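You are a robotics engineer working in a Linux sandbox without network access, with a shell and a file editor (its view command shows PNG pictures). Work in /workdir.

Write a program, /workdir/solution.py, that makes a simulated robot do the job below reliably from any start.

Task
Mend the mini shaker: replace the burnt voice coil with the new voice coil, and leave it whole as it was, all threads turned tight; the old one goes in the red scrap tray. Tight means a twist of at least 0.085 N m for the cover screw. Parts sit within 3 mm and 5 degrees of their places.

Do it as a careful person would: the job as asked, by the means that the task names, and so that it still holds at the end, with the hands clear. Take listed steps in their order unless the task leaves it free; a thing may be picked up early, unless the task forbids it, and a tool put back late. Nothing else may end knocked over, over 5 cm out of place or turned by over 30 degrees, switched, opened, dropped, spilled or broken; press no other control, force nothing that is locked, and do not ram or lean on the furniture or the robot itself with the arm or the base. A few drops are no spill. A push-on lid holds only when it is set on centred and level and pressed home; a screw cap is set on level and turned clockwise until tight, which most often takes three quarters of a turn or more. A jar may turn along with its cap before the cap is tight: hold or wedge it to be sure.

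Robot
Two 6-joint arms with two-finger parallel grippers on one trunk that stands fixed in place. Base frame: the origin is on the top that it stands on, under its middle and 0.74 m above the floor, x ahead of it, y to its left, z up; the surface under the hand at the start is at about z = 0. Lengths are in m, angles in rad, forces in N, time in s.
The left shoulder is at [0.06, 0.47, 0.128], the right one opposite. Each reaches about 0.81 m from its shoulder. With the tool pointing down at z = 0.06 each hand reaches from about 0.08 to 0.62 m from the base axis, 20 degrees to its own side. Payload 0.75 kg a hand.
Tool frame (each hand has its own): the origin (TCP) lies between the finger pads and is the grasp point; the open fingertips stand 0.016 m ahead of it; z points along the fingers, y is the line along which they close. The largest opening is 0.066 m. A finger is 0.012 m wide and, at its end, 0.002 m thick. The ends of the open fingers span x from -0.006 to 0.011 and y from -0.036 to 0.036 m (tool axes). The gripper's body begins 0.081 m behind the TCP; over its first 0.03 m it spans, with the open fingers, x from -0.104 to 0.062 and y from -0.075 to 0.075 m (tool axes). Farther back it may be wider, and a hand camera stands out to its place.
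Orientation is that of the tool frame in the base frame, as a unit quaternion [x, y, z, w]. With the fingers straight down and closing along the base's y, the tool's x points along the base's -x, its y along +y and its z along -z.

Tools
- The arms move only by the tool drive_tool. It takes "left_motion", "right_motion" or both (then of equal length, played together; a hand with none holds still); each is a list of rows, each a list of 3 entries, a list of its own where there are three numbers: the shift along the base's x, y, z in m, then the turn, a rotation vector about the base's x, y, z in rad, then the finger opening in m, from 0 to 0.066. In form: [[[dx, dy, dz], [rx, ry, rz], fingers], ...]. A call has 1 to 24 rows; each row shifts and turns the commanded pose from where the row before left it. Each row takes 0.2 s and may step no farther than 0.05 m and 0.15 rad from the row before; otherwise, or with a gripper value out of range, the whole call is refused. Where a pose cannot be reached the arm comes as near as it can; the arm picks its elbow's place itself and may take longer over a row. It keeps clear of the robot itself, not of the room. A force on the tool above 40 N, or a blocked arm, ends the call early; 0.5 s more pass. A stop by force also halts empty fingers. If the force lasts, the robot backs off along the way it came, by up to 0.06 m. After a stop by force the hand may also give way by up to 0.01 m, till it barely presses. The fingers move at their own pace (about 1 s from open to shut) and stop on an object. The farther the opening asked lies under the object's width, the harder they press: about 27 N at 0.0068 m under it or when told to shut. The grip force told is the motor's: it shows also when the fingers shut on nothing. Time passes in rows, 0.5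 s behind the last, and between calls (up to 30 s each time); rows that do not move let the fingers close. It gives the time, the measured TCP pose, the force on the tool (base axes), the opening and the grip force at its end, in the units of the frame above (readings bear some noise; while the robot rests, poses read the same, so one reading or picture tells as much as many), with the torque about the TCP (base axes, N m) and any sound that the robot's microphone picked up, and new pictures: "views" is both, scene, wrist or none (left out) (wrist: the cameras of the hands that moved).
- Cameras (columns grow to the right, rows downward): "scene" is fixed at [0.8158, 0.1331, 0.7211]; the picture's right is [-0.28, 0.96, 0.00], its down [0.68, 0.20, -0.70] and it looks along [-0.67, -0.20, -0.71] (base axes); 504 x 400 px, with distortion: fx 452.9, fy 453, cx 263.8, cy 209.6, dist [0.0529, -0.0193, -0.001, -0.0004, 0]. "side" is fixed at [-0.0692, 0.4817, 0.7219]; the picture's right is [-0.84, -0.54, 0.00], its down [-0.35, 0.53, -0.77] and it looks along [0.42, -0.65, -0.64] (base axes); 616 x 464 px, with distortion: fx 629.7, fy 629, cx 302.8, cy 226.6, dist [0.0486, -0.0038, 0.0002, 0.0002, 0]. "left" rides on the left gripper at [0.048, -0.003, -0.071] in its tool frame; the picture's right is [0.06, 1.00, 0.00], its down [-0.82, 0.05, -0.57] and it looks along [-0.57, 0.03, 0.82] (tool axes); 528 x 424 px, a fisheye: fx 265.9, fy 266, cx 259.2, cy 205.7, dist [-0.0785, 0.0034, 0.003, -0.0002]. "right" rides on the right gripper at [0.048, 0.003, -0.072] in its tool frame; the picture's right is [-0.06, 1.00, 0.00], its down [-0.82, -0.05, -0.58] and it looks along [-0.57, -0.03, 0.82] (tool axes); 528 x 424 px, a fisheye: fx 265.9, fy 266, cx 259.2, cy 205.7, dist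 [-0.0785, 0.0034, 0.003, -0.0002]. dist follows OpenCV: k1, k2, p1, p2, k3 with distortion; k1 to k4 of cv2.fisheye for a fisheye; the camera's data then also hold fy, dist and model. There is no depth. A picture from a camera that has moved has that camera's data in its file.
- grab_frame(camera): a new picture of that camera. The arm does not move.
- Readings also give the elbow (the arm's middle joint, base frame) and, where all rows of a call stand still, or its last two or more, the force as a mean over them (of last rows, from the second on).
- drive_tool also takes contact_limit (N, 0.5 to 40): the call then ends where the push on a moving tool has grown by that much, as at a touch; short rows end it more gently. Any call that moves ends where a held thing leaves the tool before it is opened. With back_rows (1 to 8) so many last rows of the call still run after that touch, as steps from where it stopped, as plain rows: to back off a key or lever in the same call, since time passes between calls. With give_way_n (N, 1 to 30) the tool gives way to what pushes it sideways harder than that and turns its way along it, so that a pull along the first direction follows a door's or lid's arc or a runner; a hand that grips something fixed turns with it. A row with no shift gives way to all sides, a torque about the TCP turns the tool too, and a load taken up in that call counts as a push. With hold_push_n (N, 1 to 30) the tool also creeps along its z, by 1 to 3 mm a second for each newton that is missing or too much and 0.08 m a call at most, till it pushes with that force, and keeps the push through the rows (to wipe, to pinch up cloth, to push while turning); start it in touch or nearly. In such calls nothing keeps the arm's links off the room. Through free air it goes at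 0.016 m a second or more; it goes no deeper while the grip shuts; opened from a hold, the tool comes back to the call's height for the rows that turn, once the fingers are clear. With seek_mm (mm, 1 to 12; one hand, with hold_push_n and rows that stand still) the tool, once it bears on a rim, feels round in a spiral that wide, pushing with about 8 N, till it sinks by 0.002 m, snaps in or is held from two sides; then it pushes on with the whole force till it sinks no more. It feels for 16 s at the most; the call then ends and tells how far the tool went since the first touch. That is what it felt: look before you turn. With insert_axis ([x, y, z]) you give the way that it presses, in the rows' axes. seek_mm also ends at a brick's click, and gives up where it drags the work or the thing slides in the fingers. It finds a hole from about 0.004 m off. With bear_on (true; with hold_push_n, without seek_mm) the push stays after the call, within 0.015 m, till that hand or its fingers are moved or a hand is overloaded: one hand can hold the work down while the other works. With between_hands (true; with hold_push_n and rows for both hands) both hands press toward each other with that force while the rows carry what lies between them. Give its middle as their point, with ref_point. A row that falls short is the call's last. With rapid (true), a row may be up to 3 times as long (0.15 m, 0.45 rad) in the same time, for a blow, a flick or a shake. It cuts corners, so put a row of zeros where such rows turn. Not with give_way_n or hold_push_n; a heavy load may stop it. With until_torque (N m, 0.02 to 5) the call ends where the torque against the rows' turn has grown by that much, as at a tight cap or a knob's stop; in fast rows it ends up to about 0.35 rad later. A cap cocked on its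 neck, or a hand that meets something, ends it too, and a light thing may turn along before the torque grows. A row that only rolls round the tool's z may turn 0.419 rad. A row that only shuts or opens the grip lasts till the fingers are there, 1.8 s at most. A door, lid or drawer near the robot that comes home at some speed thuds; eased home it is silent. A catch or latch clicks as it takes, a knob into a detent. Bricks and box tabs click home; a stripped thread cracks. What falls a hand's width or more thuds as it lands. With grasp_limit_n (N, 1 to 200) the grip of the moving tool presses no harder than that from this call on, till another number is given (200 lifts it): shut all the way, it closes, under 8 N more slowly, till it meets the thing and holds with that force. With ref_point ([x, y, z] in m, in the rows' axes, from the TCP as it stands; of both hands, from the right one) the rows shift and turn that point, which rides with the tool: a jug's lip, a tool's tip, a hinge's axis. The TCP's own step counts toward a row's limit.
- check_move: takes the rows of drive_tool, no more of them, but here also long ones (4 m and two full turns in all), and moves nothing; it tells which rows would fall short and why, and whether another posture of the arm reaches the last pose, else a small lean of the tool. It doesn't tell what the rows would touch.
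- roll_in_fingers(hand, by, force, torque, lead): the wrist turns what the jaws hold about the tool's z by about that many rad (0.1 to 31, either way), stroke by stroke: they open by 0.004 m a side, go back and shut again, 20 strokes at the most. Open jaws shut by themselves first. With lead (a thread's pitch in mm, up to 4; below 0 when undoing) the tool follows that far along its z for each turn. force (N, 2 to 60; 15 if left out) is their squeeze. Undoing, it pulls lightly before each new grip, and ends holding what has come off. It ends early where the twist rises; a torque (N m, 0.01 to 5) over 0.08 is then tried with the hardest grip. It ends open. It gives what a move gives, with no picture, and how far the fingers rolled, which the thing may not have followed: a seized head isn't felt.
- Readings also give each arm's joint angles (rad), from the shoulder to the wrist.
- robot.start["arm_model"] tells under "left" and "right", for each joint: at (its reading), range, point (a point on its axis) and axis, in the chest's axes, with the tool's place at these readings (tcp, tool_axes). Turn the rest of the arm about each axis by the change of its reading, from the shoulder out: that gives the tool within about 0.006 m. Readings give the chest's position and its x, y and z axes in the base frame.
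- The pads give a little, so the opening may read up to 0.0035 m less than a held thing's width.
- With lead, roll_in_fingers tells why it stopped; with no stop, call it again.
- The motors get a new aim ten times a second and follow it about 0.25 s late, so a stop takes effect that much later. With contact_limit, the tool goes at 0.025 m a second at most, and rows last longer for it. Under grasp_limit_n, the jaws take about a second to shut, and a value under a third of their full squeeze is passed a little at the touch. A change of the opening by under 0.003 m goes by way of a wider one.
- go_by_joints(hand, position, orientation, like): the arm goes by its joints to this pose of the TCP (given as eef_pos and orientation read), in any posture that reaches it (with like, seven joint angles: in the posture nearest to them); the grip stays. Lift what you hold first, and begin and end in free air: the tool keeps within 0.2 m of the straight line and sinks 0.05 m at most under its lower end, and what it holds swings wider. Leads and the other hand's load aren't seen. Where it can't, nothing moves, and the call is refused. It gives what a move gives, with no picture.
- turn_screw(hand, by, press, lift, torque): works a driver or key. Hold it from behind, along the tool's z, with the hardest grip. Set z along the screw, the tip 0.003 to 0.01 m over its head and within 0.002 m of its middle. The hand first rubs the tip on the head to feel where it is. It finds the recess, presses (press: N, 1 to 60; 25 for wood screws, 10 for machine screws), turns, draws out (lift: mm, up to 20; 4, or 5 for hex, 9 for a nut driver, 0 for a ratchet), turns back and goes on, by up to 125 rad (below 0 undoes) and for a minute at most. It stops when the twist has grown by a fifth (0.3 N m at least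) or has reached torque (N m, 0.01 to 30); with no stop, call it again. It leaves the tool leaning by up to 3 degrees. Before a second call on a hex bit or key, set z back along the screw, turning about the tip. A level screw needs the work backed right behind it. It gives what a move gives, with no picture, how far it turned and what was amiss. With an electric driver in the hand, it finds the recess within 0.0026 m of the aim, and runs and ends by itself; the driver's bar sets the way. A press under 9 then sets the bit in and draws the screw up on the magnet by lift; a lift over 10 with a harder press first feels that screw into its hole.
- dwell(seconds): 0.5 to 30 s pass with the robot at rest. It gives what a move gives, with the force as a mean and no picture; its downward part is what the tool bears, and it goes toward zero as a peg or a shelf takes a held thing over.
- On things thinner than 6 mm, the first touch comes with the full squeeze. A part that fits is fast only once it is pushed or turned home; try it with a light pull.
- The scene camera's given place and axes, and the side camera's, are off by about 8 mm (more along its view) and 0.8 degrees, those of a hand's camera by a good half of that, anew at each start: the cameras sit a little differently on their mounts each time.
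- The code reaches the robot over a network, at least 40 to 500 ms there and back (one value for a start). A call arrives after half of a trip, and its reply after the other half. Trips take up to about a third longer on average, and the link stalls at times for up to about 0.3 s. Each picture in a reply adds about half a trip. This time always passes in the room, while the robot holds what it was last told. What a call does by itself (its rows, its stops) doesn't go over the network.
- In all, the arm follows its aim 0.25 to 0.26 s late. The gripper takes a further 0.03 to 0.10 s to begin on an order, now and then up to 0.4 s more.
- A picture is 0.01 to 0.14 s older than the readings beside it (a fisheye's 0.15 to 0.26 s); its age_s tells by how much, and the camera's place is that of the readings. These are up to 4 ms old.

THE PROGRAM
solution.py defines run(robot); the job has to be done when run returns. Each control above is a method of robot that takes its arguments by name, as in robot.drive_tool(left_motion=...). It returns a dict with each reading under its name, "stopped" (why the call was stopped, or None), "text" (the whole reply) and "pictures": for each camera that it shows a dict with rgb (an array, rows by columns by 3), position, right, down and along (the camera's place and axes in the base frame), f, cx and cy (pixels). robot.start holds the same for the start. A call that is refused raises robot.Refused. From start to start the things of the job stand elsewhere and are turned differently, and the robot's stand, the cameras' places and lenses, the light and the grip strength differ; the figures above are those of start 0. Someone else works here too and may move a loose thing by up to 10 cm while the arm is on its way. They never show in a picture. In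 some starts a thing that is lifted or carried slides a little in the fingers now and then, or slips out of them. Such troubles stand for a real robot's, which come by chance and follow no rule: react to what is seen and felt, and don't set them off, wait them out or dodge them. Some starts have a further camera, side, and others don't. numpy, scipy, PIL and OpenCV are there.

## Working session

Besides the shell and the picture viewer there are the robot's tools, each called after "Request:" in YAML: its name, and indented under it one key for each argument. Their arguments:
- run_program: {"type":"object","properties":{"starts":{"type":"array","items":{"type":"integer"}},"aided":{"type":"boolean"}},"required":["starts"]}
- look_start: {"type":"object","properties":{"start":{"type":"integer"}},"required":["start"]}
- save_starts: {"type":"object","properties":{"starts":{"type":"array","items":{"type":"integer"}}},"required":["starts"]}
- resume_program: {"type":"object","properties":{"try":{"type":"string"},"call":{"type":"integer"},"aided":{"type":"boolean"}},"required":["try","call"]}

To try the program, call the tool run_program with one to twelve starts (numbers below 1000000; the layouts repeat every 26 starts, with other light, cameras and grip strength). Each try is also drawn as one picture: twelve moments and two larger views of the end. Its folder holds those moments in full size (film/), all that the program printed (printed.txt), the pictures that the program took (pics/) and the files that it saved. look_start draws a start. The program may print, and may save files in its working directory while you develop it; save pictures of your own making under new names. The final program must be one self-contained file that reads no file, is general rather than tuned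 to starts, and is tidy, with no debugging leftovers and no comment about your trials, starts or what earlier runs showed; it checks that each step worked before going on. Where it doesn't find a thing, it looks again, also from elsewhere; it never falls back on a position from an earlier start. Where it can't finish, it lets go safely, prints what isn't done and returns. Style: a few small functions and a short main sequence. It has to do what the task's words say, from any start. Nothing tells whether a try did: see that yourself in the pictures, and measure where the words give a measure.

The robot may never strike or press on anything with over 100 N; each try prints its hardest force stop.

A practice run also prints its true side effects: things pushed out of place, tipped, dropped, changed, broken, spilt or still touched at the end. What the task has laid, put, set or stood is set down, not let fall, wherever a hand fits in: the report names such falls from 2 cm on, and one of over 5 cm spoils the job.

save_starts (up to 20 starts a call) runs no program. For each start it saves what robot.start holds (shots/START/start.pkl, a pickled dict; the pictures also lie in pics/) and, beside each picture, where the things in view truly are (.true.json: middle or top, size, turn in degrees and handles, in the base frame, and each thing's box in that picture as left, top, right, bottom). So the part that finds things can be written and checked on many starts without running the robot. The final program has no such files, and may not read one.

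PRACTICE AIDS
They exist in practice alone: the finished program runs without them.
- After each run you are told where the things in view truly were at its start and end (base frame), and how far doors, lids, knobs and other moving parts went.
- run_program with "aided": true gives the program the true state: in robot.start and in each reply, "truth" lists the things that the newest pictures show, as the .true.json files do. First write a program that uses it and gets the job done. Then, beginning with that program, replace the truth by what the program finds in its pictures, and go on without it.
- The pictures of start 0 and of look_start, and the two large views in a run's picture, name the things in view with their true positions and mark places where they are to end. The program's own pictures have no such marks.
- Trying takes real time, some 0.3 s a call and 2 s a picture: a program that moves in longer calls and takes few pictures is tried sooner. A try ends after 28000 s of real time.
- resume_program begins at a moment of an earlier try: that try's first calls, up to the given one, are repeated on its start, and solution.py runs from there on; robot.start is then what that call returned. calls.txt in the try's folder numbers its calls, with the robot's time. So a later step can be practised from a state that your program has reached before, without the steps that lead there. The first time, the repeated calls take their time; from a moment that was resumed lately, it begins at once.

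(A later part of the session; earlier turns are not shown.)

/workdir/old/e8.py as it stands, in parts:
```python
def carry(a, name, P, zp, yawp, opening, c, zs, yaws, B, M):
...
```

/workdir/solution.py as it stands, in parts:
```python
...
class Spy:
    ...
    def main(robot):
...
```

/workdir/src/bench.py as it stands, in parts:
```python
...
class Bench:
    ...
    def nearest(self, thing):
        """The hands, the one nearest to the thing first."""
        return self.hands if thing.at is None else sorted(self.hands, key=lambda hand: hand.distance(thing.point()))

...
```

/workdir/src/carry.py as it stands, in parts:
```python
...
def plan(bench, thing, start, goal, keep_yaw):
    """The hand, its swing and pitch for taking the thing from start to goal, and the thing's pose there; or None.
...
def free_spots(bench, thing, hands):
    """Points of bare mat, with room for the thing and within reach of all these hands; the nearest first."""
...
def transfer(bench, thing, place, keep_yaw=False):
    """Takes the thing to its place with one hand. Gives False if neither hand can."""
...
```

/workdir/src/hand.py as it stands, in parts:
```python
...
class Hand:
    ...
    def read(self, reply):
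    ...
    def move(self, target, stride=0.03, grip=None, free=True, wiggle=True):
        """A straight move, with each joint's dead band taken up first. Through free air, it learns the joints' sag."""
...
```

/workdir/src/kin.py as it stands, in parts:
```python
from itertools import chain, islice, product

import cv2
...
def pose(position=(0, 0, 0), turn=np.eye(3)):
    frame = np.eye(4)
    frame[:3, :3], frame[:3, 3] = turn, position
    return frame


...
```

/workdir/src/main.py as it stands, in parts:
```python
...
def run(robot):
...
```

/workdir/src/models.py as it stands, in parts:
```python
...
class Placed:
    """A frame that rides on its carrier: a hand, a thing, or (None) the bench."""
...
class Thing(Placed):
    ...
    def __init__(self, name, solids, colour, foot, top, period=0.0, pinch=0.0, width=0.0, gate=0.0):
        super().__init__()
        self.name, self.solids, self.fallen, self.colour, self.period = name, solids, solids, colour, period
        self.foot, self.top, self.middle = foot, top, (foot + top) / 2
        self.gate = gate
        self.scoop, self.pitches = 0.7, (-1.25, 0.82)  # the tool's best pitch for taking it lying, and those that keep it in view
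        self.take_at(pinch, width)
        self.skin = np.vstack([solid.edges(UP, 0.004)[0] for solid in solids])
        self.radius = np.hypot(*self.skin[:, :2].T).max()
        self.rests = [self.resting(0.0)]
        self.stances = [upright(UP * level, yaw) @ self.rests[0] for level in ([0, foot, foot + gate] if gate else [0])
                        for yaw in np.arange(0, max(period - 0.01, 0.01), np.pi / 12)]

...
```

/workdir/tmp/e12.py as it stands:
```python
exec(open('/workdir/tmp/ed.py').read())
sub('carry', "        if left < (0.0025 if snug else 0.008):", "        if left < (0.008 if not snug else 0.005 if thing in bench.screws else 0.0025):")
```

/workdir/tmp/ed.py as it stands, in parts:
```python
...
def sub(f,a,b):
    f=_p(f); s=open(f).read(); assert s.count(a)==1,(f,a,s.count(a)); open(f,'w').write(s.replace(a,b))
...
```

```bash
cd /workdir/src; cat screws.py main.py; cat dev.py | head -150
```

```text
# ---------------------------------------------------------------- the screws

STROKE, STROKES, ASTRIDE = 5.4, 16, 0.018
DOWN, FREE = 0.001, 0.006  # how far a screw stands out when it is near its seat, and when it is off its thread
ALONG = np.array([0.0003, 0.0003, 0.003, 0.001, 0.001, 0.001])  # how far off a screw's pose may be
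SWEEP, PRESS, TIGHT = 0.8, 4.0, 0.15
KEY_PITCHES = (0.55, 0.6, 0.5, 0.65, 0.45, 0.7, 0.75)


class Missing(Trouble):
    pass


def rise(screw):
    return screw.local[2, 3]


def astride(hand, screw, yaw):
    """The tool's pose with the fingertips beside the screw's head."""
    tips = screw.point(0.0777 - rise(screw) / 2)
    return hand.leaning(hanging(tips, yaw) @ pose(-TIPS), tips)


def approach(bench, screw):
    hand = bench.nearest(screw)[0]
    bench.find(bench.shaker, hand)
    bench.go(hand, astride(hand, screw, hand.heading(screw.point())) @ pose(-0.015 * UP), ASTRIDE)
    hand.relax()
    return hand


def face(hand, swing):
    """Rolls the open fingers till they are turned by swing from the arm's heading."""
    angle = wrap(yaw_of(hand.at) - hand.heading(hand.at[:3, 3])) - swing
    if abs(angle) > 0.01:
        hand.roll(angle, until_torque=0.25)


def gauge(bench, hand, screw):
    """How far the screw stands out, as seen from over the middle of the shaker."""
    outward = np.arctan2(*(screw.point() - bench.shaker.point())[1::-1])
    face(hand, np.clip(wrap(outward - hand.heading(screw.point())), -STROKE / 2, STROKE / 2))
    view = hand.look()
    if not bench.track(view, bench.shaker, np.array([1, 1, 0.2, 0.2, 0.2, 1]) * FRESH):
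        raise Trouble("the shaker has been moved")
    fits = [bench.fit(view, screw, raised(screw.at, height - rise(screw)), ALONG) for height in (0.001, 0.003, 0.005)]
    frame, share = max(fits, key=lambda fit: fit[1])
    if share < THERE:
        raise Missing("a cover screw isn't in its hole")
    screw.local[2, 3] = (inv(bench.cover.at) @ frame)[2, 3]
    return rise(screw)


def stroke(hand, screw, angle):
    """Turns the screw with the fingertips."""
    face(hand, angle / 2)
    hand.settle(astride(hand, screw, hand.heading(screw.point()) + angle / 2), 0.0008, 0.0012 + max(rise(screw), 0) / 3)
    if 0.006 < hand.open_to(0.0) < 0.011:
        hand.roll(angle)
    if not 0.006 < hand.width < 0.011:
        raise Trouble("the fingers have lost a cover screw")
    hand.open_to(ASTRIDE)


def spin(bench, screw, angle, near_end, spare):
    """Strokes the screw round till its height has been near the end for so many spare strokes."""
    hand = approach(bench, screw)
    for _ in range(STROKES):
        spare -= near_end(gauge(bench, hand, screw))
        stroke(hand, screw, angle)
        if not spare:
            return hand.move(raised(hand.at, HOVER), 0.01)
    raise Trouble("a cover screw doesn't follow the fingers")


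def undo(bench, screw):
    spin(bench, screw, -STROKE, lambda height: height > FREE - 0.001, 3)


def fetch(bench, screw):
    """Seeks a screw that has jumped out of the cover, and sets it back into its hole."""
    hole = np.r_[screw.local[:2, 3], FREE]
    screw.local = screw.carrier = None
    try:
        bench.survey(screw)
        bench.spot(bench.find(bench.shaker), screw)
        bench.find(screw)
        if not within_reach(bench, screw):
            screw.take_at(*SHANK)
            park(bench, screw)
            screw.take_at(*HEAD)
        bring(bench, screw, bench.shaker, hole)
    finally:
        if screw.carrier in bench.hands:
            recover(bench)
        screw.take_at(*HEAD)
        screw.local, screw.carrier = pose(hole), bench.cover


def run_in(bench, screw):
    """Runs the screw down to its seat, where the fingers may roll off its head."""
    try:
        spin(bench, screw, STROKE, lambda height: height < DOWN, 2)
    except Missing:
        recover(bench)
        fetch(bench, screw)
        raise
    except Trouble:
        if rise(screw) > DOWN:
            raise
        recover(bench)


def keyed(hand, hold, tip, swing):
    """The tool's pose, with the key at hold in it, that has the key upright and its tip at that point."""
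    return facing(pose(tip - UP * KEY_TIP) @ inv(hold), tip, hand.heading(tip) + swing)


def take_key(bench):
    """Takes the key, pitched so that its tip is in the camera's view and both screws are within reach.

    A fallen one is first stood in its holder.
    """
    key = bench.key
    bench.find(key)
    if lies(key.at):
        if bench.holder.carrier:
            bench.holder.local = bench.holder.carrier = None
        key.take_at(*(SHAFT if abs(key.at[2, 1]) > 0.7 else HANDLE))
        bring(bench, key, bench.holder)
    key.take_at(*HANDLE)
    hand = bench.nearest(key)[0]
    swing = np.pi * round((hand.heading(key.point()) - yaw_of(key.at)) / np.pi)
    for stretch, pitch in product((FIRM, STRETCH), KEY_PITCHES):
        hold = inv(gripping(key, key.at, swing, pitch)) @ key.at
        swung = [keyed(hand, hold, screw.point(HEAD_TOP + 0.006), SWEEP) for screw in bench.screws]
        if hand.reaches(*swung, stretch=stretch) and hand.reaches(key.at @ inv(hold)):
            bench.holder.set(bench.holder.at)
            return pick(bench, hand, key, lambda: gripping(key, key.at, swing, pitch))
    raise Trouble("the screws are out of the key's reach")


def find_tip(view, tip):
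    """Where the key's tip, standing on the cover near that point, truly is, by the end of its one dark facet; or None."""
    facing = unit((view.frame[:3, 3] - tip) * [1, 1, 0])
    aside, beyond = np.mgrid[-80:81, -80:101] * 1e-4
    ground = tip + aside[..., None] * np.cross(UP, facing) - beyond[..., None] * facing
    shade = view.sample(view.project(ground + 0.0025 * facing + TAPER * UP)).mean(-1)
    facet = ndimage.gaussian_filter(np.float32((np.abs(aside) > 0.0014) | (beyond < 0)), 6)[50:-50, 50:-50]
    _, likeness, _, (column, row) = cv2.minMaxLoc(cv2.matchTemplate(shade, facet, cv2.TM_CCOEFF_NORMED))
    return ground[row + 30, column + 30] if likeness > 0.75 else None


def feel_tip(bench):
    """Stands the key on the cover to learn just where its tip is. Gives whether that has shown.

    First it is held beside the shaker, where its shaft doesn't mirror the white cover.
    """
    key, shaker, hand = bench.key, bench.shaker, bench.key.carrier
    axes = rot(UP * (hand.heading(shaker.point()) + SWEEP))
    aim = lambda height, aside=0.0: keyed(hand, key.local, shaker.point(DECK + height) + axes @ [-0.028, aside, 0], SWEEP)
    hover(bench, hand, shaker, lambda: aim(0.03, 0.07))
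    hand.move(aim(0.03))
    hand.move(aim(0.006), 0.01)
    hand.lower(aim(-0.004))
    hand.relax()
    view = hand.look()
    if not bench.track(view, shaker, LEVEL):
        raise Trouble("the shaker has been moved")
    tip = find_tip(view, np.r_[key.point(KEY_TIP)[:2], shaker.point(DECK)[2]])
    if tip is not None:
        pinch = key.point(key.pinch)
        frame = turned(key.at, pinch, np.cross(unit(key.point(KEY_TIP) - pinch), unit(tip - pinch)))
        key.set(pose(tip - apply(frame, UP * KEY_TIP)) @ frame, hand)
    hand.move(aim(0.013), 0.005)
    return tip is not None


def swing_key(hand, aim, miss):
    """Swings the key clockwise, lightly pressed into the socket. Gives where it ended, and whether the screw is tight."""
    seat, twists, lead = miss(), [0.0, 0.0], 0.002
    offset = seat - lead * UP
    for swing in np.linspace(SWEEP, -SWEEP, 21)[1:]:
        hand.move(aim(swing, offset), free=False)
        twists.append(hand.twist)
        seat[2], lead = min(seat[2], miss()[2]), np.clip(lead + 0.0002 * (PRESS - hand.push), 0.001, 0.004)
        offset = np.r_[(offset - 0.3 * (miss() - seat))[:2], max(seat[2] - lead, -0.007)]
        if np.mean(twists[-3:]) > TIGHT or np.hypot(*miss()[:2]) > 0.004:
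            break
    return swing, np.mean(twists[-3:]) > TIGHT and np.hypot(*miss()[:2]) < 0.003


def tap_key(hand, aim, miss):
    """Taps the key on the screw's head, here and there, unless it has slid. Gives whether its tip has sunk into the socket."""
    for aside in SPIRAL:
        hand.settle(hand.arched(aim(SWEEP, aside), 0.004), 0.0005, 0.001)
        hand.lower(aim(SWEEP, aside))
        if not -0.0002 < miss()[2] < 0.0025:
            break
    return miss()[2] < -0.0002


def tighten(bench, screw):
    """Sets the key into the screw and swings it; afresh, till the twist is there."""
    key = bench.key
    aim = lambda swing, offset: keyed(hand, key.local, screw.point(HEAD_TOP) + offset, swing)
    miss = lambda: key.point(KEY_TIP) - screw.point(HEAD_TOP)
    for _ in range(5):
        if key.carrier is None:
            take_key(bench)
        hand = key.carrier
        if not feel_tip(bench) or apply(key.local, UP * key.pinch)[2] > PAD[2] + 0.007:
            return_key(bench)
            continue
        bench.go(hand, aim(SWEEP, 0.007 * UP))
        swing, tight = swing_key(hand, aim, miss) if tap_key(hand, aim, miss) else (SWEEP, False)
        hand.move(aim(swing + 0.1, miss()), free=False)
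        hand.move(aim(swing + 0.1, 0.008 * UP), 0.004, free=False)
        if tight:
            return
    raise Trouble("the key won't take hold in a cover screw")


def return_key(bench):
    key, holder = bench.key, bench.holder
    if key.carrier is None and not sits(bench, bench.find(key), key, Placed(np.eye(4), holder)):
        take_key(bench)
    if key.carrier:
        turn = key.carrier.heading(holder.point()) - yaw_of(holder.at @ inv(key.local))
        put(bench, key, Placed(upright((0, 0, 0), turn - wrap(turn, key.period)), holder))


# ---------------------------------------------------------------- the job

TRIES = 8


def attempt(bench, step, *things):
    """Tries a step till it has worked. Gives whether it has."""
    for tries in range(TRIES):
        try:
            if tries and bench.busy:
                recover(bench)
            step(bench, *things)
            return True
        except Exception as trouble:
            print(f"Trouble: {trouble}.")
    return False


def withdraw(bench):
    """Takes the busy hand to its rest; a key that it still holds is laid on the mat first."""
    if hand := bench.busy:
        recover(bench)
        if bench.key.carrier:
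            hand.pitch = -0.4
            set_down(bench, hand)
        bench.rest(hand)


def run(robot):
    bench = Bench(robot)
    first, second = bench.screws
    steps = [("finding the shaker", Bench.wake),
             ("looking over the bench", Bench.survey, bench.key, bench.tray, bench.new_coil),
             ("undoing the first screw", undo, first),
             ("undoing the second screw", undo, second),
             ("taking the cover off", take_off, bench.cover),
             ("taking the flexure ring out", take_off, bench.ring),
             ("scrapping the burnt coil", bring, bench.old_coil, bench.tray),
             ("fitting the new coil", bring, bench.new_coil, bench.shaker),
             ("fitting the flexure ring", bring, bench.ring, bench.shaker),
             ("fitting the cover", bring, bench.cover, bench.shaker),
             ("running the first screw in", run_in, first),
             ("running the second screw in", run_in, second),
             ("tightening the first screw", tighten, first),
             ("tightening the second screw", tighten, second),
             ("putting the key back", return_key)]
    while steps and attempt(bench, *steps[0][1:]):
        steps.pop(0)
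    if len(steps) > 1 and bench.key.carrier:
        attempt(bench, return_key)
    attempt(bench, withdraw)
    print("Not done: " + ", ".join(step[0] for step in steps) + "." if steps else "The shaker is mended.")


# ---- development logging
import pickle as _pk, time as _time, traceback as _tb
np.set_printoptions(precision=2, suppress=True, linewidth=180)
LOG = []; DEV = {}; _print = print
def say(*a):
    r = DEV.get('spy')
    with open('say.txt', 'a') as f: _print('[%d %.0f]' % (r.n, r.t) if r else '', *a, file=f)
def mm(g): return np.r_[g[:3]*1e3, np.degrees(g[3:])].round(1)
class Spy:
    def __init__(s, robot):
        s._r = robot; s.start = robot.start; s.Refused = robot.Refused; s.n = 0; s.t = 0; s.truth = robot.start.get('truth', []); DEV['spy'] = s
    def __getattr__(s, name):
        f = getattr(s._r, name)
        def call(*a, **k):
            s.n += 1; r = f(*a, **k); s.t = r.get('time', s.t)
            LOG.append(dict(name=name, args=k, n=s.n, reply={x: y for x, y in r.items() if x != 'pictures'}))
            if r.get('truth'): s.truth = r['truth']
            if r.get('stopped'): say('STOPPED', r['stopped'])
            snd = [l for l in r.get('text', '').split('\n') if 'sound' in l.lower() or 'heard' in l.lower()]
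            if snd: say('SOUND', snd)
            return r
        return call
def truth(name): return [(np.round(np.array(t['centre'])*1e3).tolist(), t['yaw'], t['tilt']) for t in DEV['spy'].truth if t['name'] == name and 'centre' in t]
def _snap(b): return [(t.at if isinstance(t.carrier, Hand) else t.local, b.things.index(t.carrier) if isinstance(t.carrier, Thing) else None) for t in b.things]
_look = Hand.look
def _looked(self, *a, **k):
    v = _look(self, *a, **k); v.n = DEV['spy'].n + DEV.get('base', 0)
    LOG.append(dict(name='look', n=v.n, side=self.side, at=self.at, mount=self.mount, width=self.width, things=_snap(DEV['bench']))); v.entry = LOG[-1]; return v
Hand.look = _looked
_drive = Hand.drive
def _driven(self, steps, grip=None, **k):
    import sys; f = sys._getframe(1); who = []
    while f and len(who) < 6: who.append(f.f_code.co_name); f = f.f_back
    try: return _drive(self, steps, grip, **k)
    finally:
        try: slack = self.slack
        except Exception: slack = np.zeros(6)
        LOG[-1].update(side=self.side, at=self.at, slack=slack, sag=self.sag.copy(), q=self.q.copy(), who=[w for w in who if w not in ('send', 'g', '_lowered')], things=_snap(DEV['bench']), N=DEV['spy'].n + DEV.get('base', 0))
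Hand.drive = _driven
_fit = Bench.fit
def _fitted(self, view, thing, frame, spread, *a, **k):
    f, share = _fit(self, view, thing, frame, spread, *a, **k); m = pose(UP * thing.middle)
    LOG.append(dict(name='fit', n=view.n, thing=self.things.index(thing), axes=a, before=frame, after=f, share=share, spread=spread, view=view.frame, things=_snap(self)))
    say('  fit', thing.name, '%.2f' % share, 'at', (apply(f, UP*thing.middle)*1e3).round(1), 'yaw %.0f tilt %.1f' % (np.degrees(yaw_of(f)), np.degrees(np.arccos(min(1, f[2,2])))), 'moved', mm(gap(f @ m, frame @ m)))
    return f, share
Bench.fit = _fitted
_init = Bench.__init__
def _inited(self, robot): DEV['bench'] = self; _init(self, robot)
Bench.__init__ = _inited
def keep(tag):
    b = DEV['bench']
    objs = b.hands + b.things
    enc = lambda v: ('ref', objs.index(v)) if any(v is o for o in objs) else v
    st = dict(objs=[{k: enc(v) for k, v in o.__dict__.items() if k not in ('robot', 'chain', 'solids', 'fallen', 'skin', 'colour', 'stances', 'standing', 'lying', 'rests', 'pitches', 'scoop')} for o in objs],
              bench={k: enc(v) for k, v in b.__dict__.items() if k in ('busy', 'bare')}, start={k: v for k, v in DEV['start'].items() if k != 'truth'}, n=DEV['spy'].n + DEV.get('base', 0))
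    _pk.dump(st, open(f'state_{tag}.pkl', 'wb')); say('KEPT', tag, st['n'])
def back(robot, path):
    st = _pk.load(open(path, 'rb')); robot.start = DEV['start'] = st['start']; b = Bench(robot); objs = b.hands + b.things; DEV['base'] = st['n']
    dec = lambda v: objs[v[1]] if isinstance(v, tuple) and len(v) == 2 and isinstance(v[0], str) and v[0] == 'ref' else v
    for o, d in zip(objs, st['objs']): o.__dict__.update({k: dec(v) for k, v in d.items() if k not in ('foot', 'top', 'radius', 'pinch', 'middle', 'gate', 'opening') and not (k == 'width' and isinstance(o, Thing))})
    b.__dict__.update({k: dec(v) for k, v in st['bench'].items()})
    if b.bare is not None: b.bare = np.pad(b.bare, ((0, GROUND.shape[0] - b.bare.shape[0]), ((GROUND.shape[1] - b.bare.shape[1]) // 2,) * 2))
    return b
def dev(main):
    def run(robot):
        DEV['start'] = robot.start; t0 = _time.process_time()
        try: main(Spy(robot))
        except Exception: say(_tb.format_exc()); _print(_tb.format_exc()[-300:])
        finally:
            say('END cpu %.0f' % (_time.process_time() - t0)); _pk.dump(LOG, open('log.pkl', 'wb'))
    return run
def _wrap(name):
    f = globals().get(name)
    if f is None: return
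    def g(*a, **k):
        r = f(*a, **k)
        if name != 'plan' or r and a[2] is not None and np.allclose(a[2], a[1].at) and not np.allclose(a[2], a[3]): say(name, *[x.name for x in a if isinstance(x, Thing)], '->', r if name != 'plan' else (r[0].side, np.round(r[1:3], 2), 'to', (r[3][:3, 3] * 1e3).round(), 'yaw %.0f' % np.degrees(bearing(r[3]))))
        return r
    globals()[name] = g
for _n in ('plan', 'gauge', 'sits', 'pick', 'sink', 'tighten', 'recover', 'lay_out', 'fetch', 'set_down', 'tap_key'): _wrap(_n)
_swing = swing_key
_find_tip = find_tip
def find_tip(view, tip):
    r = _find_tip(view, tip); R = rot(UP * yaw_of(DEV['bench'].right.at)); say('TIP', None if r is None else (R.T @ (r - DEV['bench'].key.point(KEY_TIP)) * 1e3).round(1)); return r
def swing_key(hand, aim, miss):
    T = []; m0 = miss()
    def m(): T.append((DEV['spy'].n, hand.twist, miss()[2], hand.push)); return miss()
    r = _swing(hand, aim, m); T = np.array(sorted({t[0]: t for t in T}.values()))
    say('SWING', np.round(r, 2), 'from', (m0 * 1e3).round(1), 'to', (miss() * 1e3).round(1), '\n    tw', ' '.join('%d' % round(100 * t) for t in T[:, 1]), '\n    z ', ' '.join('%.1f' % (1e3 * t) for t in T[:, 2]), '\n    F ', ' '.join('%d' % round(t) for t in T[:, 3])); return r
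_lower = Hand.lower
def _lowered(self, target, *a, **k):
    m = mm(gap(self.at, target)); r = _lower(self, target, *a, **k); say('lowered from', m[:3], 'miss', mm(gap(self.at, target))[:3], 'F %d' % self.push); return r
Hand.lower = _lowered
_attempt = attempt
def print(*a):
    say('PRINT', *a)
    if not str(a[0]).startswith('Trouble'): _print(*a)
    else: say('   in', __import__('sys').exc_info()[0].__name__.replace('Trouble', ''), ' > '.join(f.name for f in _tb.extract_tb(__import__('sys').exc_info()[2]) if f.name not in ('g', 'attempt', '_driven', '_lowered')))
def attempt(bench, step, *things):
    DEV['step'] = k = DEV.get('step', -1) + 1
    if k < DEV.get('skip', 0) or k in DEV.get('omit', ()) or k > DEV.get('last', 99) and step is not withdraw: return True
    say('STEP', k, step.__name__); r = _attempt(bench, step, *things)
    if r and k < 15: keep(str(k + 1))
    return r
_run = run
def omit(*ks): DEV['omit'] = ks
def last(k): DEV['last'] = k
def resume(run_dir, k, call=None, fix=None):
    """goes on with step k from the state kept in that run"""
    def main(robot):
        now = robot.start; b = back(robot, f'/workdir/runs/{run_dir}/state_{k}.pkl'); DEV['skip'] = k
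        if call:
            DEV['base'] = call
            for h in b.hands: h.read(now); h.grip = h.width
            b.busy.jump(b.busy.q + b.busy.sag)
        if fix: fix(b)
        real = globals()['Bench']
        class Same:
            wake, survey = real.wake, real.survey
            def __new__(cls, robot): globals()['Bench'] = real; return b
        globals()['Bench'] = Same; _run(robot)
    return dev(main)
run = dev(_run)
def drop_key():
    real = feel_tip
    def once(bench):
        globals()['feel_tip'] = real; hand = bench.key.carrier; spot = next(free_spots(bench, bench.key, [hand]))
        bench.go(hand, keyed(hand, bench.key.local, spot + 0.03 * UP, 0.0)); say('DROP at', spot); hand.open_to(0.03); hand.open_to(0.0); raise Trouble('dropped on purpose')
    globals()['feel_tip'] = once
def by_start(table, default):
    def run(robot):
        for name, setup in table.items():
            st = _pk.load(open(f'/workdir/runs/{name}/state_1.pkl', 'rb'))['start']
            if np.allclose(st['pictures']['scene']['position'], robot.start['pictures']['scene']['position']): setup(); break
        else: default()
        dev(_run)(robot)
    return run
```

```bash
cd /workdir/src; awk 'length > 128 {print FILENAME": "FNR": "length": "$0}' kin.py vis.py models.py hand.py bench.py carry.py screws.py main.py; cat ../tmp/names.py ../tmp/smoke.py ../tmp/ed.py
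```

```text
vis.py: 236: 156:     The riders move with it and the others stand still; both may hide parts of it. Gives the pose and the share of the expected edges that were found there.
models.py: 105: 130:         self.scoop, self.pitches = 0.7, (-1.25, 0.82)  # the tool's best pitch for taking it lying, and those that keep it in view
hand.py: 147: 129:             slack = np.where(np.abs(change) > 0.0006 / count, np.sign(change) * self.play, np.clip(slack, -self.play, self.play))
carry.py: 228: 137:     if not any(transfer(bench, thing, Placed(pose(spot) @ thing.stance)) for spot in free_spots(bench, thing, bench.nearest(thing)[:1])):
carry.py: 239: 130:         if all(plan(bench, thing, frame, goal, keep_yaw) for frame in frames) and transfer(bench, thing, Placed(frames[0]), True):
import symtable,builtins,sys
src=open('/workdir/solution.py').read(); top=symtable.symtable(src,'s','exec'); G={s.get_name() for s in top.get_symbols() if s.is_assigned() or s.is_imported() or s.is_namespace()}; U=set()
def walk(t):
    for s in t.get_symbols():
        if s.is_referenced() and (s.is_global() or t is top):
            U.add(s.get_name())
            if s.get_name() not in G and not hasattr(builtins,s.get_name()): print('UNDEFINED',s.get_name(),'in',t.get_name())
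    for c in t.get_children(): walk(c)
walk(top); print('unused:',sorted(G-U))
# runs solution.py against a robot that goes where it is told and always shows its start pictures
import pickle,runpy,os,sys,numpy as np
os.makedirs('/tmp/smoke',exist_ok=True); os.chdir('/tmp/smoke'); os.system('rm -f say.txt')
G=runpy.run_path('/workdir/solution.py')
class R:
    class Refused(Exception): pass
    start=pickle.load(open('/workdir/shots/0/start.pkl','rb')); n=0
    def __init__(s): s.r=dict(s.start); s.r.update(stopped=None,text='')
    def reply(s,**k):
        s.n+=1
        if s.n>14: raise s.Refused('enough')
        return s.r
    drive_tool=go_by_joints=grab_frame=reply
G['run'](R())
if os.path.exists('say.txt'): print(open('say.txt').read()[-330:])
def _p(f): return '/workdir/src/'+f+('' if f.endswith('.py') else '.py')
def sub(f,a,b):
    f=_p(f); s=open(f).read(); assert s.count(a)==1,(f,a,s.count(a)); open(f,'w').write(s.replace(a,b))
def cut(f,a,b,new):
    f=_p(f); s=open(f).read(); i=s.index(a); j=len(s) if b is None else s.index(b,i+1); open(f,'w').write(s[:i]+new+s[j:])
```

```bash
cd /workdir; cat > tmp/e9.py <<'EOF'
exec(open('/workdir/tmp/ed.py').read())
sub('kin', 'from itertools import chain, islice, product\n', '''"""Mends the mini shaker: swaps its burnt voice coil for the new one and scraps the old.

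Every thing is found by fitting a model of it to the hand cameras' pictures, and is looked at again after each
move. The fingers run the cover screws up and down; the hex key tightens them. The job's steps are in run().
"""
from itertools import chain, islice, product
''')
sub('vis', '''both may hide parts of it. Gives the pose and''', '''both may hide parts of it.
    Gives the pose and''')
sub('models', '''        self.foot, self.top, self.middle = foot, top, (foot + top) / 2
        self.gate = gate
        self.scoop, self.pitches = 0.7, (-1.25, 0.82)  # the tool's best pitch for taking it lying, and those that keep it in view
''', '''        self.foot, self.top, self.middle, self.gate = foot, top, (foot + top) / 2, gate
        self.scoop = 0.7  # the tool's best pitch for taking it lying
        self.pitches = (-1.25, 0.82)  # the tool's pitches that keep it in view
''')
sub('hand', '''            slack = np.where(np.abs(change) > 0.0006 / count, np.sign(change) * self.play, np.clip(slack, -self.play, self.play))
''', '''            moving = np.abs(change) > 0.0006 / count
            slack = np.where(moving, np.sign(change) * self.play, np.clip(slack, -self.play, self.play))
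''')
sub('carry', '''    if not any(transfer(bench, thing, Placed(pose(spot) @ thing.stance)) for spot in free_spots(bench, thing, bench.nearest(thing)[:1])):
''', '''    spots = free_spots(bench, thing, bench.nearest(thing)[:1])
    if not any(transfer(bench, thing, Placed(pose(spot) @ thing.stance)) for spot in spots):
''')
sub('carry', '''        if all(plan(bench, thing, frame, goal, keep_yaw) for frame in frames) and transfer(bench, thing, Placed(frames[0]), True):
''', '''        onward = all(plan(bench, thing, frame, goal, keep_yaw) for frame in frames)
        if onward and transfer(bench, thing, Placed(frames[0]), True):
''')
EOF
python3 tmp/e9.py
cat > f.sh <<'EOF'
#!/bin/bash
cd /workdir/src; cat kin.py vis.py models.py hand.py bench.py carry.py screws.py main.py > ../solution.py
cd ..; python3 -m py_compile solution.py; python3 tmp/names.py; python3 tmp/smoke.py | tail -4
EOF
chmod +x f.sh; ./f.sh; wc solution.py; grep -n -i -E "start [0-9]|trial|debug|run 0|pickle|open\(|layout" solution.py; grep -n "print(" solution.py; cp solution.py final1.py
```

```text
unused: ['DOWEL_Y', 'run']
Trouble: enough.
Trouble: enough.
Trouble: enough.
Not done: finding the shaker, looking over the bench, undoing the first screw, undoing the second screw, taking the cover off, taking the flexure ring out, scrapping the burnt coil, fitting the new coil, fitting the flexure ring, fitting the cover, running the first screw in, running the second screw in, tightening the first screw, tightening the second screw, putting the key back.
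 1668 10155 82168 solution.py
1631:            print(f"Trouble: {trouble}.")
1668:    print("Not done: " + ", ".join(step[0] for step in steps) + "." if steps else "The shaker is mended.")
```

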